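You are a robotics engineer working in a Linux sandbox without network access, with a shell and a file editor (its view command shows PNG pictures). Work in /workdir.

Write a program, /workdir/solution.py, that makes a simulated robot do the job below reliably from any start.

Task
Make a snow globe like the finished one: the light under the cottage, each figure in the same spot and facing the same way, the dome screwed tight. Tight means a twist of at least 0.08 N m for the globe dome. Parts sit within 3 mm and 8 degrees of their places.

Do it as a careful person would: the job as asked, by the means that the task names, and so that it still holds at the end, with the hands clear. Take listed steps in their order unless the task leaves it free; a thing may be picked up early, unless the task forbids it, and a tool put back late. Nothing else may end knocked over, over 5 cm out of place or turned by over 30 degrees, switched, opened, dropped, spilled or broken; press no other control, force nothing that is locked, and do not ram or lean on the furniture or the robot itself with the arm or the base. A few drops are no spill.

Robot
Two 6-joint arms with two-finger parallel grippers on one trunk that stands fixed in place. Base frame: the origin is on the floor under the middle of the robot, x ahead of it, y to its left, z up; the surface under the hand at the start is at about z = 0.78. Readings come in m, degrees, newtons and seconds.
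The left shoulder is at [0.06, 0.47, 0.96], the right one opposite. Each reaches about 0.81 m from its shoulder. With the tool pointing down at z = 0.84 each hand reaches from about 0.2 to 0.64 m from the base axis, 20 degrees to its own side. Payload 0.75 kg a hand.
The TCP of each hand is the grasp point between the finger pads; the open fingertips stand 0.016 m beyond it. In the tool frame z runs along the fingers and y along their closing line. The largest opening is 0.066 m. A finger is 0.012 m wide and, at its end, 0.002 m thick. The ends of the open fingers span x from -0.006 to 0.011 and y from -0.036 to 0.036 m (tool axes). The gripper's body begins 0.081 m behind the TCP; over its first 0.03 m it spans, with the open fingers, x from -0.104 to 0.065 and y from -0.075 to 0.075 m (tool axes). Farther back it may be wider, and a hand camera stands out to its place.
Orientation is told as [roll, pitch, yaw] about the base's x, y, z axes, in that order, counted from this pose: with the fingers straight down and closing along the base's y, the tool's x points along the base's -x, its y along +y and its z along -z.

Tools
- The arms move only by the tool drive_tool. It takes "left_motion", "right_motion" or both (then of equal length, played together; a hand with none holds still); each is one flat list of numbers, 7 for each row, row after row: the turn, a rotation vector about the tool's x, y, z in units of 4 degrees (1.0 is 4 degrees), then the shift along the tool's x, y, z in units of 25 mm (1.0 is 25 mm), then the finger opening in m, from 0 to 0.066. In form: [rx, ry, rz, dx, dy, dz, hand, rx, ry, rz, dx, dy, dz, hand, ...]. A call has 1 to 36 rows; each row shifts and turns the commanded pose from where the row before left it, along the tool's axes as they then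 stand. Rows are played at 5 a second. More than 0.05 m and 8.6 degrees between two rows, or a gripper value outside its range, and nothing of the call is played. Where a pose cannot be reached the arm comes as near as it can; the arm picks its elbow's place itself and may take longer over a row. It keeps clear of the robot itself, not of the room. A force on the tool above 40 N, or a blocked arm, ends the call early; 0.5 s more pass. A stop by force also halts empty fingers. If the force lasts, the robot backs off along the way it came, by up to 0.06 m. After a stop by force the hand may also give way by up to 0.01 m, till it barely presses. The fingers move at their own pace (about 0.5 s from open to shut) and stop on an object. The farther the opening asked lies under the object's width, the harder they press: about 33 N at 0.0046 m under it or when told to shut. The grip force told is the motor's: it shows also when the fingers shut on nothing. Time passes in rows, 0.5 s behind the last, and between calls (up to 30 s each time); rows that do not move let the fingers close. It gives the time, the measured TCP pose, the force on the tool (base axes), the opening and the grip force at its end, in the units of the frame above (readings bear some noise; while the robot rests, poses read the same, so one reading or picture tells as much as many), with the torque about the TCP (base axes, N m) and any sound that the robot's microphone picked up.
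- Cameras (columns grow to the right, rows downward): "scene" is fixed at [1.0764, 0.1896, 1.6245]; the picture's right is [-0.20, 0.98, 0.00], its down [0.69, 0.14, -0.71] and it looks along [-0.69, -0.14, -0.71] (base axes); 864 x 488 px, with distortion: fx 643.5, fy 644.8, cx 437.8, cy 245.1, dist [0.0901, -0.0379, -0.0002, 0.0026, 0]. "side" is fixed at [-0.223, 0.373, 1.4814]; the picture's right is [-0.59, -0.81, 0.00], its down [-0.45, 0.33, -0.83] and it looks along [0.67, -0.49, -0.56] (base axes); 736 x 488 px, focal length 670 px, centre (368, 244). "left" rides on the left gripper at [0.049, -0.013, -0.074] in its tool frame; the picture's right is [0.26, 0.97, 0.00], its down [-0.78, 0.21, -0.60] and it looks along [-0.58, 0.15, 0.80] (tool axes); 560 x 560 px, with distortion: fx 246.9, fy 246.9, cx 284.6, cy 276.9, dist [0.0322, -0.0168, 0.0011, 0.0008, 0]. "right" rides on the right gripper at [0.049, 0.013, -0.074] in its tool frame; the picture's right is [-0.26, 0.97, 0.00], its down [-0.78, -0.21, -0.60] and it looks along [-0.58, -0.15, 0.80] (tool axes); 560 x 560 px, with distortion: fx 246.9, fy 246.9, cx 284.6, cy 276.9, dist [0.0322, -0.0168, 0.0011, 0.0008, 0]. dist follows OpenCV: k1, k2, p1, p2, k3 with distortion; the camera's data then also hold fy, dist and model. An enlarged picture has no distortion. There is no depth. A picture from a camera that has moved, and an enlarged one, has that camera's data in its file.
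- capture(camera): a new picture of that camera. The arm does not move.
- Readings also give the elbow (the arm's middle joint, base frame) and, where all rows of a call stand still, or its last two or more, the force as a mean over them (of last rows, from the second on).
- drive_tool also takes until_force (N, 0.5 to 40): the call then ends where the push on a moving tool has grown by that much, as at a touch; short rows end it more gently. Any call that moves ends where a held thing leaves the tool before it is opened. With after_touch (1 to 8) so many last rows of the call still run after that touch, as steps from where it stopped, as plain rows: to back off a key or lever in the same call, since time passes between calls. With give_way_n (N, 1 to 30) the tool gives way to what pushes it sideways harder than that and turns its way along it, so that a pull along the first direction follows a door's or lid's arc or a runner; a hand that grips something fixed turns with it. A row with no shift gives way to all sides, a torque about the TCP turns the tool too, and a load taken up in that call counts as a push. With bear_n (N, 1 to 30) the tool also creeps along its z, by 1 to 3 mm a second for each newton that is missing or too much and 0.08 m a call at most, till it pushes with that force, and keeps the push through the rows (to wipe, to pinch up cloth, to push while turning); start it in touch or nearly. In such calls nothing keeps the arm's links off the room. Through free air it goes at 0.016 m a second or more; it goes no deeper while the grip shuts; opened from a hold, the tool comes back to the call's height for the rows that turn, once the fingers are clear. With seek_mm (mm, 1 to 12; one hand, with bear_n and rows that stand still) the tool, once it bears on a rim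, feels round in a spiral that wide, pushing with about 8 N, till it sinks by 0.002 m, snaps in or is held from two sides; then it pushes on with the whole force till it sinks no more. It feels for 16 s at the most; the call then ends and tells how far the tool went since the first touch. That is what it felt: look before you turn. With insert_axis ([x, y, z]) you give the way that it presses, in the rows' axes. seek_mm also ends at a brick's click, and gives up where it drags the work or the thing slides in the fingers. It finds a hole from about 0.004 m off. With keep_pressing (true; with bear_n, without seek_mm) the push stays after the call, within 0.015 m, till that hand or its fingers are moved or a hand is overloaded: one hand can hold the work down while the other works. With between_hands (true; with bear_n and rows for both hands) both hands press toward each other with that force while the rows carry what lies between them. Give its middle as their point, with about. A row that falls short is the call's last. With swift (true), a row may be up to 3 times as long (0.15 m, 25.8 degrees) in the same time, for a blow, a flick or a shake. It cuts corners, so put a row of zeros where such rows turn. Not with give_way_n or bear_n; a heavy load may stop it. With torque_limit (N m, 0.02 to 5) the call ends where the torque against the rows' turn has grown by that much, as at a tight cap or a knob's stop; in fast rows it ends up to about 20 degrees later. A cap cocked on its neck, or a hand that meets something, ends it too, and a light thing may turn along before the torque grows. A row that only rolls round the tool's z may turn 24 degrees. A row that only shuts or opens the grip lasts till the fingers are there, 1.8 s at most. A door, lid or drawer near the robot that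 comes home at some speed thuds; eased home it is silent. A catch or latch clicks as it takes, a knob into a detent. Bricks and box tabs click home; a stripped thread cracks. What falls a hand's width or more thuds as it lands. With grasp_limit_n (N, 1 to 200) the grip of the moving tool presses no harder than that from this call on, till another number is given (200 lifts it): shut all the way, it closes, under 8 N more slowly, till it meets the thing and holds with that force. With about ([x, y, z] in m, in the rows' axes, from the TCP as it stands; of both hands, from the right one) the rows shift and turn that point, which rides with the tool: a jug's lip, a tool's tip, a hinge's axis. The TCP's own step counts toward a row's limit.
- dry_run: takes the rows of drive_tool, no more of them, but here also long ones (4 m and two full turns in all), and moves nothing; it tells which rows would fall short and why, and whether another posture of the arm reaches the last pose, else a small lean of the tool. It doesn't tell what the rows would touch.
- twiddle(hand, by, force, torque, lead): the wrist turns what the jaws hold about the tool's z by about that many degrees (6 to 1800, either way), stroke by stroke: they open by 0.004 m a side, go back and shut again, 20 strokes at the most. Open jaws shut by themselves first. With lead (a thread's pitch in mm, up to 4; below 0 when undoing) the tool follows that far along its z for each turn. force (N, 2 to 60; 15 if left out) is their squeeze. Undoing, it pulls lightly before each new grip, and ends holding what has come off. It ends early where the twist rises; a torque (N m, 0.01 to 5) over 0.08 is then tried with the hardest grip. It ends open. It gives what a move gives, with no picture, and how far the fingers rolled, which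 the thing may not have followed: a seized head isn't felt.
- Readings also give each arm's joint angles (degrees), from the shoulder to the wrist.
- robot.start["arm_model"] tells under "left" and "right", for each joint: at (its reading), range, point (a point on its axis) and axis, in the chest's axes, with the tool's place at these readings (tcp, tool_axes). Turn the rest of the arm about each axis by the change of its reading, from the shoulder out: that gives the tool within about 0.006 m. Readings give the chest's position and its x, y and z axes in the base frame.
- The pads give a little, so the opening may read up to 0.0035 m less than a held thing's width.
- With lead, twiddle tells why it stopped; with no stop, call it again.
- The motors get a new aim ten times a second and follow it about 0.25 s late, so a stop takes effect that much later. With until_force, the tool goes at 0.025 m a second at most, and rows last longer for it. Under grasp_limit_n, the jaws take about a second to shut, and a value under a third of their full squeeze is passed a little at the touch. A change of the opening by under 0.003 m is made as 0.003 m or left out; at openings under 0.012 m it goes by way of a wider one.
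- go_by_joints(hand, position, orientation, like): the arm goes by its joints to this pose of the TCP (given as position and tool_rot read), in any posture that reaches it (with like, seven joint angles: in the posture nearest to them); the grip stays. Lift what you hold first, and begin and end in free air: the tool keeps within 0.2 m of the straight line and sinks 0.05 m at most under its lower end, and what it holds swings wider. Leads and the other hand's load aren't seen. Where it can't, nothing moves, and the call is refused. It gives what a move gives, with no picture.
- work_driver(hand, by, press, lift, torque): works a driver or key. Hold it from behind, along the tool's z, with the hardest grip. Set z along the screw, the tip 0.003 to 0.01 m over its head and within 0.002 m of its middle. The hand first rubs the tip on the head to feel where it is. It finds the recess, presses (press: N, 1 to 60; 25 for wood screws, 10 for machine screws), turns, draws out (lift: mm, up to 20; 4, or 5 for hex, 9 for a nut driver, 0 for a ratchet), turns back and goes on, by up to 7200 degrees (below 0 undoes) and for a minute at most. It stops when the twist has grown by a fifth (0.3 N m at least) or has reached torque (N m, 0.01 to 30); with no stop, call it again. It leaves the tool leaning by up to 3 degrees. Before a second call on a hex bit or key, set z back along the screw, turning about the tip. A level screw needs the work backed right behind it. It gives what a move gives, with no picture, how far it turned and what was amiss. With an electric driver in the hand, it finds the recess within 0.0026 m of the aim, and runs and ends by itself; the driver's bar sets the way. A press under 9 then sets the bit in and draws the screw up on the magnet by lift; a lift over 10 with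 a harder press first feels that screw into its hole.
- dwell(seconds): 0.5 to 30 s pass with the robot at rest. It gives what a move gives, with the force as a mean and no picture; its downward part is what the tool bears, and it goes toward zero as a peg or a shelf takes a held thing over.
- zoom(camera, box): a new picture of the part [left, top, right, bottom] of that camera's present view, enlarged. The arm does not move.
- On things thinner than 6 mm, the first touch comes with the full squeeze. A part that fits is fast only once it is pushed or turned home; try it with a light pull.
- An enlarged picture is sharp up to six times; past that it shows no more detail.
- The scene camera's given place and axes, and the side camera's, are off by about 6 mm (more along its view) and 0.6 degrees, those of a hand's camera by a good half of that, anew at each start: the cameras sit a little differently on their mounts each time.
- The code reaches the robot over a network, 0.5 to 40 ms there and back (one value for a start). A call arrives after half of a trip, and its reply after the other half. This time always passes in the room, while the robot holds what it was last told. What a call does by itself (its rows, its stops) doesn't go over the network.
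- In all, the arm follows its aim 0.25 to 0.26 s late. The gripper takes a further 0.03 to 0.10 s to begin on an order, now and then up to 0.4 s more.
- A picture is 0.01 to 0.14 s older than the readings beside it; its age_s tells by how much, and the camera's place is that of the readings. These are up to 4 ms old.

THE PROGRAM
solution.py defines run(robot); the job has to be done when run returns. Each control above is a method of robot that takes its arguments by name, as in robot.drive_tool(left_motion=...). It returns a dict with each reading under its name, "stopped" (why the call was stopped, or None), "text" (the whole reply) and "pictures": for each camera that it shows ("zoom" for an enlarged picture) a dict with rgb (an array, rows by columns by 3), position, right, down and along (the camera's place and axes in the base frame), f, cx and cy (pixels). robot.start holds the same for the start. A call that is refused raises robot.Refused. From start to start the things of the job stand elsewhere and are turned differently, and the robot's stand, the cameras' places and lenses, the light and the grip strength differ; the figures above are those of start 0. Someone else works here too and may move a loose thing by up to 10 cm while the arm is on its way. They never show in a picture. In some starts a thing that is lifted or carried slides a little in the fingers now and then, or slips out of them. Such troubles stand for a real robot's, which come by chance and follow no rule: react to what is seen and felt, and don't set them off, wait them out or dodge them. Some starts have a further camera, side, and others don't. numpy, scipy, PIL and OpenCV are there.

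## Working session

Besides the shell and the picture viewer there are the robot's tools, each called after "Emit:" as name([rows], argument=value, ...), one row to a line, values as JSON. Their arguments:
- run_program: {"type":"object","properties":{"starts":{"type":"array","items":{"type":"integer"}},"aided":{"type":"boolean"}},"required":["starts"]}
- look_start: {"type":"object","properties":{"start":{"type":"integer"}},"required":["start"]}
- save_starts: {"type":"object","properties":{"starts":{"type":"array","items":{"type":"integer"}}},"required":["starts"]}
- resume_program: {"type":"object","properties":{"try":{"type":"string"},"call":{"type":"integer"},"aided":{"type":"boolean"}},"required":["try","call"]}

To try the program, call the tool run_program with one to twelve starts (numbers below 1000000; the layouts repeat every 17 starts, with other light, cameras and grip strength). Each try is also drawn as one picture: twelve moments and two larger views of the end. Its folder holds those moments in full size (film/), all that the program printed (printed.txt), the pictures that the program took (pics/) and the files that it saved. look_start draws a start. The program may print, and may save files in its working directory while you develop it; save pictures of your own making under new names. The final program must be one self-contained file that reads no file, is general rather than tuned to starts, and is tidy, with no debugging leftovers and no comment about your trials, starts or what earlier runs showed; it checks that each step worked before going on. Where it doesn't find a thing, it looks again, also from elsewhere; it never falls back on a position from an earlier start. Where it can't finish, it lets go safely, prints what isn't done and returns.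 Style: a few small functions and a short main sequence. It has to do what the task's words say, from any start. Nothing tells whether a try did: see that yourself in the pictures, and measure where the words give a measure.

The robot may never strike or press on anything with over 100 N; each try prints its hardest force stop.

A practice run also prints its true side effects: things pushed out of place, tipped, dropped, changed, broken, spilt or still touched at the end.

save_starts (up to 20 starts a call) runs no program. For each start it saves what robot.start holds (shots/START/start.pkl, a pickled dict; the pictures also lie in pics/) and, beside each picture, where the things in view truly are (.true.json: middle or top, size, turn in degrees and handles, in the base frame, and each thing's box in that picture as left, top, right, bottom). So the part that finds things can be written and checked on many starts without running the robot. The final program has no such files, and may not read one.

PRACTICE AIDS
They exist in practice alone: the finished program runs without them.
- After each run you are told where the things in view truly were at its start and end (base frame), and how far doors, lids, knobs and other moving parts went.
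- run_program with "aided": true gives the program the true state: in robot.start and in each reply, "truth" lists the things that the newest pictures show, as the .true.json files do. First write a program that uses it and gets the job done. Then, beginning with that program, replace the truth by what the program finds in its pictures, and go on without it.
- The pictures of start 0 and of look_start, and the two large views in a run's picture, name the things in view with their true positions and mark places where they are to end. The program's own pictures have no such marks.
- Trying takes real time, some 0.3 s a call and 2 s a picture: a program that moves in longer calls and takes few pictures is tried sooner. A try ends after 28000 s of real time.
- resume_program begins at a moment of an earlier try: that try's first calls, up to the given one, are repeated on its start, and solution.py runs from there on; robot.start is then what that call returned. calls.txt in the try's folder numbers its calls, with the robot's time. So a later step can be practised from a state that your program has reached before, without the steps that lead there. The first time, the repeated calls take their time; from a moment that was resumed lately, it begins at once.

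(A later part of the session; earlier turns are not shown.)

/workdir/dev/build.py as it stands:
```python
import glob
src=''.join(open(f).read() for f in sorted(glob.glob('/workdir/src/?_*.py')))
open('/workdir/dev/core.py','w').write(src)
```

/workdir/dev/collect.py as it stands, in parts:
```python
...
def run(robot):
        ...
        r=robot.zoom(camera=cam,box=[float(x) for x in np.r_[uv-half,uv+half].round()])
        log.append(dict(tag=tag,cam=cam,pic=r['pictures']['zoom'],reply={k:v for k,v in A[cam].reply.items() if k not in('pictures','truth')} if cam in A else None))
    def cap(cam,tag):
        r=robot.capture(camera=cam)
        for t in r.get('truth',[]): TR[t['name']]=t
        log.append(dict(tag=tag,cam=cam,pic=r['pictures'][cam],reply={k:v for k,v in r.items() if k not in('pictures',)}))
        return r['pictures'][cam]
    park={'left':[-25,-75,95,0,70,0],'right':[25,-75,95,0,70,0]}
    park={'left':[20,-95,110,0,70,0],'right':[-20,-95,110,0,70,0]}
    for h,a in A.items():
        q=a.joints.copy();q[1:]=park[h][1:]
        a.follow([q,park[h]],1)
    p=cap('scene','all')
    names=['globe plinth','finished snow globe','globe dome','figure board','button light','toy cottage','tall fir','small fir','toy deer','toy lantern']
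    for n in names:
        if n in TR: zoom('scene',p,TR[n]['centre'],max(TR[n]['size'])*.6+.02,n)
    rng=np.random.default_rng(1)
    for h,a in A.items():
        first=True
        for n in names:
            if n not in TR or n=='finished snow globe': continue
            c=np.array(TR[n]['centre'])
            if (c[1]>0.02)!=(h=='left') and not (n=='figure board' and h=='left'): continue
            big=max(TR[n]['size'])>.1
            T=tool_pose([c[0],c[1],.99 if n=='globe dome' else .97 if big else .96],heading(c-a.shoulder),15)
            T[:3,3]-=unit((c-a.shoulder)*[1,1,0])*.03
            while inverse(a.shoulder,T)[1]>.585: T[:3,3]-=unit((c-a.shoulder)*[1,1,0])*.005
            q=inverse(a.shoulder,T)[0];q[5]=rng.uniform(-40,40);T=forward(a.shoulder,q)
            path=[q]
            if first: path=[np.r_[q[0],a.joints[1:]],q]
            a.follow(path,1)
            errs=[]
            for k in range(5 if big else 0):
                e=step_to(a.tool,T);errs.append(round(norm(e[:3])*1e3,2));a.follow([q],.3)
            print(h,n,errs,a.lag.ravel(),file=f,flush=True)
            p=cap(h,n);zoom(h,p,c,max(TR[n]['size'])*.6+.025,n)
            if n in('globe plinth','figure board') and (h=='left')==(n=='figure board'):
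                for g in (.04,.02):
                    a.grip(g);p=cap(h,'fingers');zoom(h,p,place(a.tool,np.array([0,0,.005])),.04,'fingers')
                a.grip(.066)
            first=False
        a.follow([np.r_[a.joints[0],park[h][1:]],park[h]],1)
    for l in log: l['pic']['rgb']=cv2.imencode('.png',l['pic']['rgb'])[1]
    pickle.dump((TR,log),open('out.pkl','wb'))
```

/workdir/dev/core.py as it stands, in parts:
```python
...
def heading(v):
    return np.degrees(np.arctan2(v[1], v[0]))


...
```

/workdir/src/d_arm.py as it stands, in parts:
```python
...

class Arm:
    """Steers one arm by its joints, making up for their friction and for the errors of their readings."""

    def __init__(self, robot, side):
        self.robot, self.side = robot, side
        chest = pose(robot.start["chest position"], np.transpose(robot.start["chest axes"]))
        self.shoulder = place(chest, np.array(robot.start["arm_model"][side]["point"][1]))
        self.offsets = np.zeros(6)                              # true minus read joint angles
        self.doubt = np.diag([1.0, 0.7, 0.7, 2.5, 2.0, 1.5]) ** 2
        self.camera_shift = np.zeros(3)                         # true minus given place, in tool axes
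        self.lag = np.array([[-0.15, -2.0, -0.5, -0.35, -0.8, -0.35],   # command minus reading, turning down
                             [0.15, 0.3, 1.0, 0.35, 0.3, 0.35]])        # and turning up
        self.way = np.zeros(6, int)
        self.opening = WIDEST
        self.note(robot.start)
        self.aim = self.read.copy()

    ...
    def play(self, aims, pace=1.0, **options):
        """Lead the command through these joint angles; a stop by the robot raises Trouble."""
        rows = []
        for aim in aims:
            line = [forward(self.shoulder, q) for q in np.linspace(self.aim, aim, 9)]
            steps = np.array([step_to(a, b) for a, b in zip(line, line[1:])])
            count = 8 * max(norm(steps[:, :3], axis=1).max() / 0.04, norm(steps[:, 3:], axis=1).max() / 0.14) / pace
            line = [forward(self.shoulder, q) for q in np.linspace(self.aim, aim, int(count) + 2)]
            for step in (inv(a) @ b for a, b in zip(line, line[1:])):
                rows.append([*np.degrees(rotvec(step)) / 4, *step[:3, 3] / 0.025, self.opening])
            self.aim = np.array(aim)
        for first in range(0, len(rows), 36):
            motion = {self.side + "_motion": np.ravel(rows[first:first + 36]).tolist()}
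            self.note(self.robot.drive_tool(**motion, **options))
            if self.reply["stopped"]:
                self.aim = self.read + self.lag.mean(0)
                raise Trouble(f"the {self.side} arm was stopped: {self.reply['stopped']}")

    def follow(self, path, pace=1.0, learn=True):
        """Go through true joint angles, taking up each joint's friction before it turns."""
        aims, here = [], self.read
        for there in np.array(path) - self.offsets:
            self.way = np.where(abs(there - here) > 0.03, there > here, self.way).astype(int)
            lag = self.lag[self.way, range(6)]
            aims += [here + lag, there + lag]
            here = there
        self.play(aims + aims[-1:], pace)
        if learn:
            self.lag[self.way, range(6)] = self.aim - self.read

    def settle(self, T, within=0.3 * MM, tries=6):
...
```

```bash
cd /workdir; cat $(ls -d runs/* | tail -1)/log.txt
```

```text
1 -0.1  2.1  1.0 | -0.6  1.9  0.3 | -0.4  0.9 -0.3 |  0.4  0.1 -1.0 | -1.8 -0.6 -1.7 | -0.4 -0.9 -1.4 | -0.4  0.5 -0.9
1 -0.4  1.5  0.5 | -0.3  0.4  0.2 |  0.1 -0.2  0.1 | -0.2  1.6 -0.1 | -0.0  0.4 -0.0 |  0.4 -0.5 -0.3 | -2.0  0.2 -1.1
1  0.2 -2.8 -0.9 | -0.6 -0.1 -0.3 |  0.6  0.3  1.2 |  0.1 -1.0 -1.2 | -0.4  0.6 -0.5 |  0.3 -1.4  1.4 | -1.1  0.0 -1.3
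1  1.1 -0.0 -1.0 |  0.7  0.3  0.2 |  0.5 -0.2  1.5 |  0.3  1.5  0.8 | -0.9  0.9 -0.7 | -0.6  0.1 -0.5 |  0.4 -0.1 -0.2
1 -1.1 -0.8  0.9 | -0.9 -0.8  0.9 | -0.5 -0.3 -0.0 |  0.5 -0.6 -0.7 |  0.6 -0.4 -0.4 |  0.1 -0.2  1.8 | -0.7  0.4 -1.0
1 -0.1 -1.0 -0.9 | -0.1 -0.6 -0.6 | -0.6  0.6 -0.3 |  3.4  0.2  1.9 |  2.0  0.0  1.2 |  0.8  0.1  0.4 | -0.2 -0.5  0.4
  rms [[0.6, 0.6, 0.5, 1.4, 1.2, 0.5, 1.0], [1.6, 0.9, 0.5, 1.0, 0.6, 0.7, 0.3], [0.9, 0.5, 0.8, 1.1, 0.9, 1.1, 0.9]] [-0.13 -1.59 -0.67  0.11  0.74  0.33]
2 -1.8 -1.4 -1.3 | -1.8  0.3 -1.5 |  0.4  0.0  1.0 |  0.4  0.3  1.1 |  0.3  0.3  1.1 |  0.2  0.3  1.0 |  0.4  0.3  1.0
2  0.4  1.4  4.5 |  0.0  0.6  4.2 | -0.1 -0.7  4.0 |  0.0 -0.7  3.4 | -0.8 -0.3 -1.2 | -1.1 -0.3 -1.6 | -0.4 -0.3 -1.0
2  0.4 -1.0  0.7 |  1.1 -0.2  0.9 |  1.1 -0.2  0.6 |  0.5  0.5  0.2 | -0.1  0.6 -1.9 | -1.2  0.7 -2.6 | -0.3  0.7 -2.2
2  1.9 -0.5 -4.8 | -0.8 -1.0 -5.2 | -1.0 -0.5 -2.8 | -1.4  0.1 -1.2 | -0.7  0.3  0.1 | -0.5  0.4  0.4 | -0.2  0.4  1.2
2 -0.4 -0.5  0.4 |  0.4 -0.2  0.7 |  0.8 -0.2  1.0 |  1.0 -0.1  1.2 |  0.8 -0.5  1.1 |  0.7 -0.5  1.1 | -0.0 -0.1  1.1
2  0.6  0.6  2.1 |  0.3  0.6  1.0 | -0.2  1.2  0.5 | -0.4 -0.1  0.3 | -0.5 -0.1  0.3 | -0.6 -0.2  0.2 | -0.5 -0.3  0.1
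  rms [[1.1, 0.9, 0.7, 0.8, 0.6, 0.8, 0.3], [1.0, 0.6, 0.6, 0.3, 0.4, 0.4, 0.4], [2.9, 2.9, 2.1, 1.6, 1.1, 1.4, 1.3]] [-0.10 -1.60 -0.70  0.10  0.55  0.45]
3 -0.5  3.7 -2.6 |  0.9 -1.6  1.5 |  1.9 -3.4  1.8 | -2.1  2.5 -2.7 |  2.1 -0.1 -0.4 | -3.1  0.6 -1.5 |  3.0  1.0  3.2
3 -1.8 -2.5 -4.6 | -0.0  0.1  2.2 | -0.7 -0.0  1.7 |  3.0  1.4  1.3 |  1.3 -0.7 -1.7 | -2.5  3.6 -3.3 |  2.0 -1.1  2.7
3 -2.4 -0.6  1.1 |  1.1 -2.7  0.2 | -0.8 -0.3  0.2 | -2.2 -0.8 -3.9 |  1.5  2.2  2.2 |  0.5 -0.3 -0.5 |  1.2 -0.6  0.7
3  1.5 -0.5  2.4 |  1.2  0.9  0.0 | -1.4  0.2 -2.6 |  0.1  0.1  2.3 |  0.2  0.4 -1.7 |  1.1 -0.1 -0.8 | -2.6  1.4  0.4
3  0.2 -0.7  2.3 |  0.2 -0.6  1.3 |  0.7 -0.3  0.0 | -0.0 -0.8 -4.2 | -1.3  0.2 -0.2 | -0.7  0.5  1.2 |  2.3 -0.9  2.7
3  1.3 -1.3 -1.2 | -2.0 -0.1 -4.3 | -1.6  0.0 -0.0 |  2.1 -0.1  5.5 | -0.4  1.0 -2.4 | -0.1 -1.8 -2.0 |  0.4  2.5  2.2
  rms [[1.5, 1.1, 1.3, 1.9, 1.3, 1.7, 2.1], [2.0, 1.4, 1.4, 1.3, 1.1, 1.7, 1.4], [2.6, 2.2, 1.5, 3.6, 1.7, 1.8, 2.3]] [-0.10 -1.60 -0.70  0.10  0.55  0.45]
4  2.8 -0.1  0.4 |  2.5  0.7 -0.9 |  0.2  1.6 -1.3 | -0.7  0.6 -1.5 | -0.1  0.3 -0.2 |  1.2 -0.7  0.8 | -1.9 -0.4 -1.1
4  1.4 -2.6 -2.2 | -0.6 -0.7 -0.7 | -0.4  0.6 -0.6 |  0.4 -1.1  0.9 | -0.5 -0.8 -1.5 |  0.2 -0.5 -0.5 |  0.0  0.1 -0.3
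4 -1.2 -0.8 -1.4 | -1.0  0.8 -0.7 |  1.1 -0.2  0.2 | -0.4  0.2  1.2 |  0.8  0.5  1.0 | -0.1  0.3 -0.1 | -0.1  0.4 -0.2
4  0.8  1.0 -0.2 | -1.6  1.2  0.2 | -1.1 -0.0  0.2 |  0.5  0.0 -0.2 | -0.2 -0.1  0.7 |  0.8 -0.1  1.0 |  0.3  0.4  0.7
4  1.0  0.1  1.2 |  0.4  0.3 -0.2 |  0.1 -1.2 -0.2 |  0.5  0.8  0.6 |  0.8 -1.2  0.4 | -0.7  0.7 -1.1 |  0.6  1.0  0.9
4  0.1  0.1  0.7 | -1.4  0.6 -1.7 | -0.3  1.1 -1.3 | -0.9 -0.3  1.4 | -0.1 -0.1  1.0 |  0.2 -0.1  0.8 | -0.3  0.7 -0.9
  rms [[1.5, 1.5, 0.7, 0.6, 0.5, 0.7, 0.8], [1.2, 0.8, 1.0, 0.6, 0.6, 0.5, 0.6], [1.2, 0.9, 0.8, 1.1, 0.9, 0.8, 0.8]] [-0.17 -1.51 -0.46  0.12  0.84  0.12]
```

```bash
cd /workdir; python3 - <<'E'
s=open('src/d_arm.py').read()
a=s.index("        self.lag = np.array(");b=s.index("        self.way")
s=s[:a]+s[b:]
s=s.replace('''class Arm:
''','''LAG = np.array([[-0.12, -1.6, -0.7, -0.25, -0.4, -0.2],     # command minus reading of a joint that turns down
                [0.12, 0.6, 0.45, 0.2, 0.25, 0.2]])          # and of one that turns up, in degrees


class Arm:
''')
s=s.replace("self.lag.mean(0)","LAG.mean(0)").replace("self.lag[self.way, range(6)]\n            aims","LAG[self.way, range(6)]\n            aims")
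s=s.replace('''        if learn:
            self.lag[self.way, range(6)] = self.aim - self.read
''','').replace(", learn=True","")
open('src/d_arm.py','w').write(s)
s=open('dev/collect.py').read()
a=s.index("            errs=[]");b=s.index("            p=cap(h,n)")
s=s[:a]+s[b:]
s=s.replace("'right':[-20,-95,110,0,70,0]","'right':[-5,-95,110,0,70,0]").replace("'left':[20,-95","'left':[5,-95")
s=s.replace("heading(c-a.shoulder),15)","heading(c-a.shoulder),8)").replace("*.03\n","*(.0 if big else .02)\n")
open('dev/collect.py','w').write(s)
E
python3 dev/build.py; cp dev/collect.py solution.py
```

```text
(no output)
```

Emit:
run_program(starts=[103,104,105,106,107,108,110,113,114,116,117,118], aided=true)

```text
start 103: the program ran to its end; ended at 50 s after 56 calls; force stops 0; side effects: none; picture: runs/012_start103/film.png
truly, at the start (base frame, m): globe plinth middle [0.428, -0.128, 0.798], turned -92.0 degrees; button light middle [0.292, -0.185, 0.792], turned 123.0 degrees; toy cottage middle [0.356, -0.009, 0.816], turned 164.0 degrees; tall fir middle [0.482, -0.025, 0.818], turned -92.0 degrees; small fir middle [0.419, 0.087, 0.807], turned -104.0 degrees; toy deer middle [0.282, 0.046, 0.81], turned -91.0 degrees; toy lantern middle [0.353, 0.1, 0.819], turned -91.0 degrees; globe dome middle [0.396, -0.314, 0.85], turned -113.0 degrees; figure board middle [0.317, 0.045, 0.788], turned -91.0 degrees; clear wrapper middle [0.587, -0.028, 0.785], its own corners [[0.553, -0.024, 0.78], [0.561, -0.049, 0.78], [0.62, -0.025, 0.78], [0.615, -0.011, 0.781]], 72% lying open; paste spatula middle [0.676, -0.106, 0.787], turned -147.0 degrees; fine paintbrush middle [0.65, -0.05, 0.783], turned 23.0 degrees; small sorting dish middle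 [0.625, -0.29, 0.793], turned -90.0 degrees; soft dusting brush middle [0.524, -0.41, 0.785], turned -87.0 degrees; finished snow globe middle [0.367, -0.495, 0.863], turned -106.0 degrees; flat paintbrush middle [0.559, -0.4, 0.785], turned -82.0 degrees
truly, at the end (base frame, m): globe plinth middle [0.428, -0.128, 0.798], turned -92.0 degrees; button light middle [0.292, -0.185, 0.792], turned 123.0 degrees; toy cottage middle [0.356, -0.009, 0.816], turned 164.0 degrees; tall fir middle [0.482, -0.025, 0.818], turned -92.0 degrees; small fir middle [0.419, 0.087, 0.807], turned -104.0 degrees; toy deer middle [0.282, 0.046, 0.81], turned -91.0 degrees; toy lantern middle [0.353, 0.1, 0.819], turned -91.0 degrees; globe dome middle [0.396, -0.314, 0.85], turned -113.0 degrees; finished snow globe middle [0.367, -0.495, 0.863], turned -106.0 degrees; soft dusting brush middle [0.524, -0.41, 0.785], turned -87.0 degrees; flat paintbrush middle [0.559, -0.4, 0.785], turned -82.0 degrees; foam tape roll middle [0.599, 0.459, 0.785], turned -90.0 degrees; paper hat cutout middle [0.576, 0.378, 0.781], turned 101.0 degrees; plywood sledge shape middle [0.611, 0.392, 0.783], turned 70.0 degrees; paper poinsettia middle [0.614, 0.395, 0.78], turned 63.0 degrees; paper poinsettia middle [0.631, 0.411, 0.781], turned -15.0 degrees

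start 104: the program ran to its end; ended at 53 s after 59 calls; force stops 0; side effects: none; picture: runs/012_start104/film.png
truly, at the start (base frame, m): globe plinth middle [0.489, -0.247, 0.798], turned -112.0 degrees; button light middle [0.468, 0.052, 0.792], turned -102.0 degrees; toy cottage middle [0.355, 0.048, 0.8], turned 28.0 degrees; tall fir middle [0.364, -0.167, 0.818], turned -7.0 degrees; small fir middle [0.39, -0.402, 0.807], turned 33.0 degrees; toy deer middle [0.415, -0.051, 0.81], turned -90.0 degrees; toy lantern middle [0.485, 0.005, 0.819], turned -90.0 degrees; globe dome middle [0.511, -0.416, 0.85], turned -90.0 degrees; figure board middle [0.45, -0.05, 0.788], turned -90.0 degrees; finished snow globe middle [0.454, -0.564, 0.863], turned -91.0 degrees; soft dusting brush middle [0.624, -0.51, 0.785], turned -87.0 degrees; clear wrapper middle [0.687, -0.128, 0.785], its own corners [[0.653, -0.124, 0.78], [0.661, -0.148, 0.78], [0.72, -0.125, 0.78], [0.715, -0.111, 0.781]], 72% lying open; fox card middle [0.679, 0.177, 0.781], turned -48.0 degrees; flat paintbrush middle [0.659, -0.5, 0.785], turned -82.0 degrees; small sorting dish middle [0.725, -0.39, 0.793], turned -90.0 degrees
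truly, at the end (base frame, m): globe plinth middle [0.489, -0.247, 0.798], turned -112.0 degrees; button light middle [0.468, 0.052, 0.792], turned -102.0 degrees; toy cottage middle [0.355, 0.048, 0.8], turned 28.0 degrees; tall fir middle [0.364, -0.167, 0.818], turned -7.0 degrees; small fir middle [0.39, -0.402, 0.807], turned 33.0 degrees; toy deer middle [0.415, -0.051, 0.81], turned -90.0 degrees; toy lantern middle [0.485, 0.005, 0.819], turned -90.0 degrees; globe dome middle [0.511, -0.416, 0.85], turned -90.0 degrees; finished snow globe middle [0.454, -0.564, 0.863], turned -91.0 degrees; soft dusting brush middle [0.624, -0.51, 0.785], turned -87.0 degrees; flat paintbrush middle [0.659, -0.5, 0.785], turned -82.0 degrees; greeting card middle [0.68, 0.53, 0.78], turned -84.0 degrees; foam tape roll middle [0.699, 0.36, 0.785], turned -90.0 degrees; small sorting dish middle [0.725, -0.39, 0.793], turned -90.0 degrees

start 105: the program ran to its end; ended at 50 s after 56 calls; force stops 0; side effects: none; picture: runs/012_start105/film.png
truly, at the start (base frame, m): globe plinth middle [0.365, -0.176, 0.798], turned 180.0 degrees; button light middle [0.481, -0.04, 0.792], turned 101.0 degrees; toy cottage middle [0.472, 0.112, 0.8], turned -68.0 degrees; tall fir middle [0.409, 0.251, 0.818], turned -139.0 degrees; small fir middle [0.461, -0.266, 0.807], turned -163.0 degrees; toy deer middle [0.312, 0.026, 0.81], turned -88.0 degrees; toy lantern middle [0.38, 0.085, 0.819], turned -88.0 degrees; globe dome middle [0.344, -0.337, 0.85], turned -13.0 degrees; figure board middle [0.347, 0.028, 0.788], turned -88.0 degrees; finished snow globe middle [0.327, -0.503, 0.863], turned -85.0 degrees; soft dusting brush middle [0.524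, -0.41, 0.785], turned -87.0 degrees; clear wrapper middle [0.587, -0.028, 0.785], its own corners [[0.553, -0.024, 0.78], [0.561, -0.049, 0.78], [0.62, -0.025, 0.78], [0.615, -0.011, 0.781]], 72% lying open; flat paintbrush middle [0.559, -0.4, 0.785], turned -82.0 degrees; small sorting dish middle [0.625, -0.29, 0.793], turned -90.0 degrees
truly, at the end (base frame, m): globe plinth middle [0.365, -0.176, 0.798], turned 180.0 degrees; button light middle [0.481, -0.04, 0.792], turned 101.0 degrees; toy cottage middle [0.472, 0.112, 0.8], turned -68.0 degrees; tall fir middle [0.409, 0.251, 0.818], turned -139.0 degrees; small fir middle [0.461, -0.266, 0.807], turned -163.0 degrees; toy deer middle [0.312, 0.026, 0.81], turned -88.0 degrees; toy lantern middle [0.38, 0.085, 0.819], turned -88.0 degrees; globe dome middle [0.344, -0.337, 0.85], turned -13.0 degrees; finished snow globe middle [0.327, -0.503, 0.863], turned -85.0 degrees; soft dusting brush middle [0.524, -0.41, 0.785], turned -87.0 degrees; flat paintbrush middle [0.559, -0.4, 0.785], turned -82.0 degrees; foam tape roll middle [0.599, 0.459, 0.785], turned -90.0 degrees; paper hat cutout middle [0.576, 0.378, 0.781], turned 101.0 degrees; greeting card middle [0.58, 0.63, 0.78], turned -84.0 degrees; plywood sledge shape middle [0.611, 0.392, 0.783], turned 70.0 degrees; paper baubles cutout middle [0.627, 0.357, 0.782], turned -131.0 degrees

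start 106: the program ran to its end; ended at 53 s after 59 calls; force stops 0; side effects: none; picture: runs/012_start106/film.png
truly, at the start (base frame, m): globe plinth middle [0.38, -0.177, 0.798], turned -93.0 degrees; button light middle [0.461, -0.064, 0.792], turned 61.0 degrees; toy cottage middle [0.368, 0.146, 0.8], turned -46.0 degrees; tall fir middle [0.502, -0.263, 0.818], turned -57.0 degrees; small fir middle [0.513, -0.187, 0.807], turned 140.0 degrees; toy deer middle [0.332, 0.012, 0.81], turned -89.0 degrees; toy lantern middle [0.401, 0.069, 0.819], turned -89.0 degrees; globe dome middle [0.334, -0.36, 0.85], turned 131.0 degrees; figure board middle [0.367, 0.013, 0.788], turned -89.0 degrees; fox card middle [0.579, 0.227, 0.781], turned -48.0 degrees; frosted paper sprig middle [0.604, 0.251, 0.78], turned 45.0 degrees; clear wrapper middle [0.587, -0.078, 0.785], its own corners [[0.553, -0.074, 0.78], [0.561, -0.099, 0.78], [0.62, -0.075, 0.78], [0.615, -0.061, 0.781]], 72% lying open; paper deer cutout middle [0.627, 0.232, 0.781], turned 23.0 degrees; paper hat cutout middle [0.576, 0.328, 0.781], turned 101.0 degrees; paper baubles cutout middle [0.627, 0.307, 0.782], turned -131.0 degrees; plywood sledge shape middle [0.611, 0.342, 0.783], turned 70.0 degrees
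truly, at the end (base frame, m): globe plinth middle [0.38, -0.177, 0.798], turned -93.0 degrees; button light middle [0.461, -0.064, 0.792], turned 61.0 degrees; toy cottage middle [0.368, 0.146, 0.8], turned -46.0 degrees; tall fir middle [0.502, -0.263, 0.818], turned -57.0 degrees; small fir middle [0.513, -0.187, 0.807], turned 140.0 degrees; toy deer middle [0.332, 0.012, 0.81], turned -89.0 degrees; toy lantern middle [0.401, 0.069, 0.819], turned -89.0 degrees; globe dome middle [0.334, -0.36, 0.85], turned 131.0 degrees; finished snow globe middle [0.395, -0.548, 0.863], turned -75.0 degrees; soft dusting brush middle [0.524, -0.46, 0.785], turned -87.0 degrees; flat paintbrush middle [0.559, -0.45, 0.785], turned -82.0 degrees; greeting card middle [0.58, 0.58, 0.78], turned -84.0 degrees; foam tape roll middle [0.599, 0.409, 0.785], turned -90.0 degrees; paper hat cutout middle [0.576, 0.328, 0.781], turned 101.0 degrees; plywood sledge shape middle [0.611, 0.342, 0.783], turned 70.0 degrees; paper poinsettia middle [0.614, 0.345, 0.78], turned 63.0 degrees

start 107: the program ran to its end; ended at 50 s after 56 calls; force stops 0; side effects: none; picture: runs/012_start107/film.png
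truly, at the start (base frame, m): globe plinth middle [0.477, -0.115, 0.798], turned 102.0 degrees; button light middle [0.316, -0.174, 0.792], turned 172.0 degrees; toy cottage middle [0.497, 0.074, 0.8], turned -76.0 degrees; tall fir middle [0.336, -0.048, 0.818], turned -103.0 degrees; small fir middle [0.464, 0.205, 0.807], turned 8.0 degrees; toy deer middle [0.343, 0.081, 0.81], turned -85.0 degrees; toy lantern middle [0.408, 0.143, 0.819], turned -85.0 degrees; globe dome middle [0.362, -0.274, 0.85], turned -89.0 degrees; figure board middle [0.378, 0.085, 0.788], turned -85.0 degrees; finished snow globe middle [0.456, -0.433, 0.863], turned -76.0 degrees; clear wrapper middle [0.637, 0.022, 0.785], its own corners [[0.603, 0.026, 0.78], [0.611, 0.002, 0.78], [0.67, 0.025, 0.78], [0.665, 0.039, 0.781]], 72% lying open; soft dusting brush middle [0.574, -0.36, 0.785], turned -87.0 degrees; paste spatula middle [0.726, -0.056, 0.787], turned -147.0 degrees; flat paintbrush middle [0.609, -0.35, 0.785], turned -82.0 degrees; small sorting dish middle [0.675, -0.24, 0.793], turned -90.0 degrees; fox card middle [0.629, 0.327, 0.781], turned -48.0 degrees
truly, at the end (base frame, m): globe plinth middle [0.477, -0.115, 0.798], turned 102.0 degrees; button light middle [0.316, -0.174, 0.792], turned 172.0 degrees; toy cottage middle [0.497, 0.074, 0.8], turned -76.0 degrees; tall fir middle [0.336, -0.048, 0.818], turned -103.0 degrees; small fir middle [0.464, 0.205, 0.807], turned 8.0 degrees; toy deer middle [0.343, 0.081, 0.81], turned -85.0 degrees; toy lantern middle [0.408, 0.143, 0.819], turned -85.0 degrees; globe dome middle [0.362, -0.274, 0.85], turned -89.0 degrees; finished snow globe middle [0.456, -0.433, 0.863], turned -76.0 degrees; soft dusting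 brush middle [0.574, -0.36, 0.785], turned -87.0 degrees; paper hat cutout middle [0.626, 0.428, 0.781], turned 101.0 degrees; flat paintbrush middle [0.609, -0.35, 0.785], turned -82.0 degrees; plywood sledge shape middle [0.661, 0.442, 0.783], turned 70.0 degrees; paper poinsettia middle [0.664, 0.445, 0.78], turned 63.0 degrees; fox card middle [0.629, 0.327, 0.781], turned -48.0 degrees; paper baubles cutout middle [0.677, 0.407, 0.782], turned -131.0 degrees

start 108: the program ran to its end; ended at 52 s after 56 calls; force stops 0; side effects: none; picture: runs/012_start108/film.png
truly, at the start (base frame, m): globe plinth middle [0.4, -0.074, 0.798], turned 89.0 degrees; button light middle [0.287, -0.053, 0.792], turned 14.0 degrees; toy cottage middle [0.235, 0.101, 0.8], turned -37.0 degrees; tall fir middle [0.509, -0.009, 0.818], turned 168.0 degrees; small fir middle [0.548, 0.124, 0.807], turned 142.0 degrees; toy deer middle [0.301, 0.1, 0.81], turned -92.0 degrees; toy lantern middle [0.373, 0.153, 0.819], turned -92.0 degrees; globe dome middle [0.369, -0.263, 0.85], turned 134.0 degrees; figure board middle [0.336, 0.1, 0.788], turned -92.0 degrees; fox card middle [0.579, 0.327, 0.781], turned -48.0 degrees; frosted paper sprig middle [0.604, 0.351, 0.78], turned 45.0 degrees; paper deer cutout middle [0.627, 0.332, 0.781], turned 23.0 degrees; paper hat cutout middle [0.576, 0.428, 0.781], turned 101.0 degrees; clear wrapper middle [0.587, 0.022, 0.785], its own corners [[0.553, 0.026, 0.78], [0.561, 0.001, 0.78], [0.62, 0.025, 0.78], [0.615, 0.039, 0.781]], 72% lying open; paper baubles cutout middle [0.627, 0.407, 0.782], turned -131.0 degrees; finished snow globe middle [0.375, -0.444, 0.863], turned -77.0 degrees
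truly, at the end (base frame, m): globe plinth middle [0.4, -0.074, 0.798], turned 89.0 degrees; button light middle [0.287, -0.053, 0.792], turned 14.0 degrees; toy cottage middle [0.235, 0.101, 0.8], turned -37.0 degrees; tall fir middle [0.509, -0.009, 0.818], turned 168.0 degrees; small fir middle [0.548, 0.124, 0.807], turned 142.0 degrees; toy deer middle [0.301, 0.1, 0.81], turned -92.0 degrees; toy lantern middle [0.373, 0.153, 0.819], turned -92.0 degrees; globe dome middle [0.369, -0.263, 0.85], turned 134.0 degrees; finished snow globe middle [0.375, -0.444, 0.863], turned -77.0 degrees; soft dusting brush middle [0.524, -0.36, 0.785], turned -87.0 degrees; paper hat cutout middle [0.576, 0.428, 0.781], turned 101.0 degrees; flat paintbrush middle [0.559, -0.35, 0.785], turned -82.0 degrees; foam tape roll middle [0.599, 0.509, 0.785], turned -90.0 degrees; plywood sledge shape middle [0.611, 0.442, 0.783], turned 70.0 degrees; paper poinsettia middle [0.614, 0.445, 0.78], turned 63.0 degrees; fox card middle [0.579, 0.327, 0.781], turned -48.0 degrees

start 110: the program ran to its end; ended at 47 s after 56 calls; force stops 0; side effects: none; picture: runs/012_start110/film.png
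truly, at the start (base frame, m): globe plinth middle [0.491, -0.079, 0.798], turned -86.0 degrees; button light middle [0.364, 0.091, 0.792], turned -138.0 degrees; toy cottage middle [0.511, 0.065, 0.816], turned 50.0 degrees; tall fir middle [0.615, 0.081, 0.818], turned 163.0 degrees; small fir middle [0.435, -0.216, 0.807], turned -156.0 degrees; toy deer middle [0.421, 0.117, 0.81], turned -91.0 degrees; toy lantern middle [0.492, 0.172, 0.819], turned -91.0 degrees; globe dome middle [0.528, -0.245, 0.85], turned 177.0 degrees; figure board middle [0.456, 0.118, 0.788], turned -91.0 degrees; finished snow globe middle [0.45, -0.431, 0.863], turned -71.0 degrees; soft dusting brush middle [0.624, -0.36, 0.785], turned -87.0 degrees; flat paintbrush middle [0.659, -0.35, 0.785], turned -82.0 degrees; clear wrapper middle [0.687, 0.022, 0.785], its own corners [[0.653, 0.026, 0.78], [0.661, 0.002, 0.78], [0.72, 0.025, 0.78], [0.715, 0.039, 0.781]], 72% lying open; small sorting dish middle [0.725, -0.24, 0.793], turned -90.0 degrees; paste spatula middle [0.776, -0.056, 0.787], turned -147.0 degrees
truly, at the end (base frame, m): globe plinth middle [0.491, -0.079, 0.798], turned -86.0 degrees; button light middle [0.364, 0.091, 0.792], turned -138.0 degrees; toy cottage middle [0.511, 0.065, 0.816], turned 50.0 degrees; tall fir middle [0.615, 0.081, 0.818], turned 163.0 degrees; small fir middle [0.435, -0.216, 0.807], turned -156.0 degrees; toy deer middle [0.421, 0.117, 0.81], turned -91.0 degrees; toy lantern middle [0.492, 0.172, 0.819], turned -91.0 degrees; globe dome middle [0.528, -0.245, 0.85], turned 177.0 degrees; finished snow globe middle [0.45, -0.431, 0.863], turned -71.0 degrees; soft dusting brush middle [0.624, -0.36, 0.785], turned -87.0 degrees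; paper hat cutout middle [0.676, 0.428, 0.781], turned 101.0 degrees; flat paintbrush middle [0.659, -0.35, 0.785], turned -82.0 degrees; foam tape roll middle [0.699, 0.51, 0.785], turned -90.0 degrees; plywood sledge shape middle [0.711, 0.442, 0.783], turned 70.0 degrees; paper poinsettia middle [0.714, 0.445, 0.78], turned 63.0 degrees; fox card middle [0.679, 0.327, 0.781], turned -48.0 degrees

start 113: the program ran to its end; ended at 50 s after 56 calls; force stops 0; side effects: none; picture: runs/012_start113/film.png
truly, at the start (base frame, m): globe plinth middle [0.352, -0.047, 0.798], turned -79.0 degrees; button light middle [0.253, 0.275, 0.792], turned -45.0 degrees; toy cottage middle [0.363, 0.119, 0.816], turned -133.0 degrees; tall fir middle [0.266, 0.146, 0.818], turned 27.0 degrees; small fir middle [0.499, 0.159, 0.807], turned -56.0 degrees; toy deer middle [0.315, 0.149, 0.81], turned -90.0 degrees; toy lantern middle [0.385, 0.205, 0.819], turned -90.0 degrees; globe dome middle [0.379, -0.213, 0.85], turned 11.0 degrees; figure board middle [0.35, 0.15, 0.788], turned -90.0 degrees; clear wrapper middle [0.587, 0.072, 0.785], its own corners [[0.553, 0.076, 0.78], [0.561, 0.051, 0.78], [0.62, 0.075, 0.78], [0.615, 0.089, 0.781]], 72% lying open; finished snow globe middle [0.412, -0.396, 0.863], turned -81.0 degrees; paste spatula middle [0.676, -0.006, 0.787], turned -147.0 degrees; soft dusting brush middle [0.524, -0.31, 0.785], turned -87.0 degrees
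truly, at the end (base frame, m): globe plinth middle [0.352, -0.047, 0.798], turned -79.0 degrees; button light middle [0.253, 0.275, 0.792], turned -45.0 degrees; toy cottage middle [0.363, 0.119, 0.816], turned -133.0 degrees; tall fir middle [0.266, 0.146, 0.818], turned 27.0 degrees; small fir middle [0.499, 0.159, 0.807], turned -56.0 degrees; toy deer middle [0.315, 0.149, 0.81], turned -90.0 degrees; toy lantern middle [0.385, 0.205, 0.819], turned -90.0 degrees; globe dome middle [0.379, -0.213, 0.85], turned 11.0 degrees; finished snow globe middle [0.412, -0.396, 0.863], turned -81.0 degrees; soft dusting brush middle [0.524, -0.31, 0.785], turned -87.0 degrees; foam tape roll middle [0.599, 0.559, 0.785], turned -90.0 degrees; fox card middle [0.579, 0.377, 0.781], turned -48.0 degrees; frosted paper sprig middle [0.604, 0.401, 0.78], turned 45.0 degrees; flat paintbrush middle [0.559, -0.3, 0.785], turned -82.0 degrees; paper deer cutout middle [0.627, 0.382, 0.781], turned 23.0 degrees; paper leaf middle [0.636, 0.385, 0.78], turned 85.0 degrees

start 114: the program ran to its end; ended at 51 s after 56 calls; force stops 0; side effects: none; picture: runs/012_start114/film.png
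truly, at the start (base frame, m): globe plinth middle [0.46, -0.079, 0.798], turned 8.0 degrees; button light middle [0.303, 0.031, 0.808], turned -103.0 degrees; toy cottage middle [0.255, 0.011, 0.8], turned 74.0 degrees; tall fir middle [0.477, 0.057, 0.818], turned 110.0 degrees; small fir middle [0.269, -0.08, 0.807], turned -53.0 degrees; toy deer middle [0.323, 0.111, 0.81], turned -91.0 degrees; toy lantern middle [0.394, 0.165, 0.819], turned -91.0 degrees; globe dome middle [0.362, -0.251, 0.85], turned 10.0 degrees; figure board middle [0.358, 0.111, 0.788], turned -91.0 degrees; clear wrapper middle [0.587, 0.022, 0.785], its own corners [[0.553, 0.026, 0.78], [0.561, 0.001, 0.78], [0.62, 0.025, 0.78], [0.615, 0.039, 0.781]], 72% lying open; finished snow globe middle [0.407, -0.422, 0.863], turned -81.0 degrees; soft dusting brush middle [0.524, -0.36, 0.785], turned -87.0 degrees; fine paintbrush middle [0.65, 0.0, 0.783], turned 23.0 degrees; flat paintbrush middle [0.559, -0.35, 0.785], turned -82.0 degrees; fox card middle [0.579, 0.327, 0.781], turned -48.0 degrees; paste spatula middle [0.676, -0.056, 0.787], turned -147.0 degrees
truly, at the end (base frame, m): globe plinth middle [0.46, -0.079, 0.798], turned 8.0 degrees; button light middle [0.303, 0.031, 0.808], turned -103.0 degrees; toy cottage middle [0.255, 0.011, 0.8], turned 74.0 degrees; tall fir middle [0.477, 0.057, 0.818], turned 110.0 degrees; small fir middle [0.269, -0.08, 0.807], turned -53.0 degrees; toy deer middle [0.323, 0.111, 0.81], turned -91.0 degrees; toy lantern middle [0.394, 0.165, 0.819], turned -91.0 degrees; globe dome middle [0.362, -0.251, 0.85], turned 10.0 degrees; finished snow globe middle [0.407, -0.422, 0.863], turned -81.0 degrees; soft dusting brush middle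 [0.524, -0.36, 0.785], turned -87.0 degrees; paper hat cutout middle [0.576, 0.428, 0.781], turned 101.0 degrees; foam tape roll middle [0.599, 0.509, 0.785], turned -90.0 degrees; flat paintbrush middle [0.559, -0.35, 0.785], turned -82.0 degrees; plywood sledge shape middle [0.611, 0.442, 0.783], turned 70.0 degrees; paper poinsettia middle [0.614, 0.445, 0.78], turned 63.0 degrees; paper poinsettia middle [0.631, 0.461, 0.781], turned -15.0 degrees

start 116: the program ran to its end; ended at 50 s after 56 calls; force stops 0; side effects: none; picture: runs/012_start116/film.png
truly, at the start (base frame, m): globe plinth middle [0.356, -0.158, 0.798], turned 21.0 degrees; button light middle [0.473, 0.054, 0.792], turned -164.0 degrees; toy cottage middle [0.451, 0.126, 0.8], turned -129.0 degrees; tall fir middle [0.369, 0.047, 0.824], turned -98.0 degrees; small fir middle [0.452, -0.016, 0.807], turned 90.0 degrees; toy deer middle [0.3, 0.056, 0.81], turned -98.0 degrees; toy lantern middle [0.377, 0.101, 0.819], turned -98.0 degrees; globe dome middle [0.335, -0.32, 0.85], turned -90.0 degrees; figure board middle [0.335, 0.052, 0.788], turned -98.0 degrees; clear wrapper middle [0.587, -0.028, 0.785], its own corners [[0.553, -0.024, 0.78], [0.561, -0.049, 0.78], [0.62, -0.025, 0.78], [0.615, -0.011, 0.781]], 72% lying open; fox card middle [0.579, 0.277, 0.781], turned -48.0 degrees; finished snow globe middle [0.365, -0.48, 0.863], turned -76.0 degrees; frosted paper sprig middle [0.604, 0.301, 0.78], turned 45.0 degrees; paper deer cutout middle [0.627, 0.282, 0.781], turned 23.0 degrees; paper hat cutout middle [0.576, 0.378, 0.781], turned 101.0 degrees; fine paintbrush middle [0.65, -0.05, 0.783], turned 23.0 degrees
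truly, at the end (base frame, m): globe plinth middle [0.356, -0.158, 0.798], turned 21.0 degrees; button light middle [0.473, 0.054, 0.792], turned -164.0 degrees; toy cottage middle [0.451, 0.126, 0.8], turned -129.0 degrees; tall fir middle [0.369, 0.047, 0.824], turned -98.0 degrees; small fir middle [0.452, -0.016, 0.807], turned 90.0 degrees; toy deer middle [0.3, 0.056, 0.81], turned -98.0 degrees; toy lantern middle [0.377, 0.101, 0.819], turned -98.0 degrees; globe dome middle [0.335, -0.32, 0.85], turned -90.0 degrees; finished snow globe middle [0.365, -0.48, 0.863], turned -76.0 degrees; soft dusting brush middle [0.524, -0.41, 0.785], turned -87.0 degrees; flat paintbrush middle [0.559, -0.4, 0.785], turned -82.0 degrees; foam tape roll middle [0.599, 0.459, 0.785], turned -90.0 degrees; paper hat cutout middle [0.576, 0.378, 0.781], turned 101.0 degrees; plywood sledge shape middle [0.611, 0.392, 0.783], turned 70.0 degrees; paper poinsettia middle [0.614, 0.395, 0.78], turned 63.0 degrees; paper poinsettia middle [0.631, 0.411, 0.781], turned -15.0 degrees

start 117: the program ran to its end; ended at 50 s after 56 calls; force stops 0; side effects: none; picture: runs/012_start117/film.png
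truly, at the start (base frame, m): globe plinth middle [0.383, -0.142, 0.798], turned -91.0 degrees; button light middle [0.261, 0.12, 0.792], turned 39.0 degrees; toy cottage middle [0.313, 0.229, 0.795], turned 1.0 degrees; tall fir middle [0.463, 0.027, 0.818], turned -100.0 degrees; small fir middle [0.27, -0.05, 0.807], turned 103.0 degrees; toy deer middle [0.319, 0.07, 0.81], turned -92.0 degrees; toy lantern middle [0.391, 0.123, 0.819], turned -92.0 degrees; globe dome middle [0.368, -0.324, 0.85], turned 132.0 degrees; figure board middle [0.354, 0.069, 0.788], turned -92.0 degrees; fox card middle [0.579, 0.277, 0.781], turned -48.0 degrees; finished snow globe middle [0.38, -0.497, 0.863], turned -87.0 degrees; clear wrapper middle [0.587, -0.028, 0.785], its own corners [[0.553, -0.024, 0.78], [0.561, -0.049, 0.78], [0.62, -0.025, 0.78], [0.615, -0.011, 0.781]], 72% lying open; frosted paper sprig middle [0.604, 0.301, 0.78], turned 45.0 degrees; paste spatula middle [0.676, -0.106, 0.787], turned -147.0 degrees; paper deer cutout middle [0.627, 0.282, 0.781], turned 23.0 degrees; soft dusting brush middle [0.524, -0.41, 0.785], turned -87.0 degrees
truly, at the end (base frame, m): globe plinth middle [0.383, -0.142, 0.798], turned -91.0 degrees; button light middle [0.261, 0.12, 0.792], turned 39.0 degrees; toy cottage middle [0.313, 0.229, 0.795], turned 1.0 degrees; tall fir middle [0.463, 0.027, 0.818], turned -100.0 degrees; small fir middle [0.27, -0.05, 0.807], turned 103.0 degrees; toy deer middle [0.319, 0.07, 0.81], turned -92.0 degrees; toy lantern middle [0.391, 0.123, 0.819], turned -92.0 degrees; globe dome middle [0.368, -0.324, 0.85], turned 132.0 degrees; finished snow globe middle [0.38, -0.497, 0.863], turned -87.0 degrees; soft dusting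 brush middle [0.524, -0.41, 0.785], turned -87.0 degrees; flat paintbrush middle [0.559, -0.4, 0.785], turned -82.0 degrees; foam tape roll middle [0.599, 0.459, 0.785], turned -90.0 degrees; paper hat cutout middle [0.576, 0.378, 0.781], turned 101.0 degrees; greeting card middle [0.58, 0.63, 0.78], turned -84.0 degrees; plywood sledge shape middle [0.611, 0.392, 0.783], turned 70.0 degrees; paper poinsettia middle [0.614, 0.395, 0.78], turned 63.0 degrees

start 118: the program ran to its end; ended at 46 s after 56 calls; force stops 0; side effects: none; picture: runs/012_start118/film.png
truly, at the start (base frame, m): globe plinth middle [0.337, -0.065, 0.798], turned 102.0 degrees; button light middle [0.409, 0.109, 0.792], turned -25.0 degrees; toy cottage middle [0.276, 0.155, 0.795], turned -171.0 degrees; tall fir middle [0.5, 0.066, 0.818], turned -114.0 degrees; small fir middle [0.263, 0.264, 0.807], turned 59.0 degrees; toy deer middle [0.325, 0.202, 0.81], turned -90.0 degrees; toy lantern middle [0.395, 0.258, 0.819], turned -90.0 degrees; globe dome middle [0.351, -0.227, 0.85], turned -96.0 degrees; figure board middle [0.36, 0.203, 0.788], turned -90.0 degrees; clear wrapper middle [0.587, 0.072, 0.785], its own corners [[0.553, 0.076, 0.78], [0.561, 0.051, 0.78], [0.62, 0.075, 0.78], [0.615, 0.089, 0.781]], 72% lying open; fox card middle [0.579, 0.377, 0.781], turned -48.0 degrees; paste spatula middle [0.676, -0.006, 0.787], turned -147.0 degrees; frosted paper sprig middle [0.604, 0.401, 0.78], turned 45.0 degrees; paper hat cutout middle [0.576, 0.478, 0.781], turned 101.0 degrees; paper deer cutout middle [0.627, 0.382, 0.781], turned 23.0 degrees; fine paintbrush middle [0.65, 0.05, 0.783], turned 23.0 degrees
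truly, at the end (base frame, m): globe plinth middle [0.337, -0.065, 0.798], turned 102.0 degrees; button light middle [0.409, 0.109, 0.792], turned -25.0 degrees; toy cottage middle [0.276, 0.155, 0.795], turned -171.0 degrees; tall fir middle [0.5, 0.066, 0.818], turned -114.0 degrees; small fir middle [0.263, 0.264, 0.807], turned 59.0 degrees; toy deer middle [0.325, 0.202, 0.81], turned -90.0 degrees; toy lantern middle [0.395, 0.258, 0.819], turned -90.0 degrees; globe dome middle [0.351, -0.227, 0.85], turned -96.0 degrees; finished snow globe middle [0.344, -0.396, 0.863], turned -105.0 degrees; paper hat cutout middle [0.576, 0.478, 0.781], turned 101.0 degrees; soft dusting brush middle [0.524, -0.31, 0.785], turned -87.0 degrees; fox card middle [0.579, 0.377, 0.781], turned -48.0 degrees; plywood sledge shape middle [0.611, 0.492, 0.783], turned 70.0 degrees; paper poinsettia middle [0.614, 0.495, 0.78], turned 63.0 degrees; figure board middle [0.36, 0.203, 0.788], turned -90.0 degrees; frosted paper sprig middle [0.604, 0.401, 0.78], turned 45.0 degrees
```

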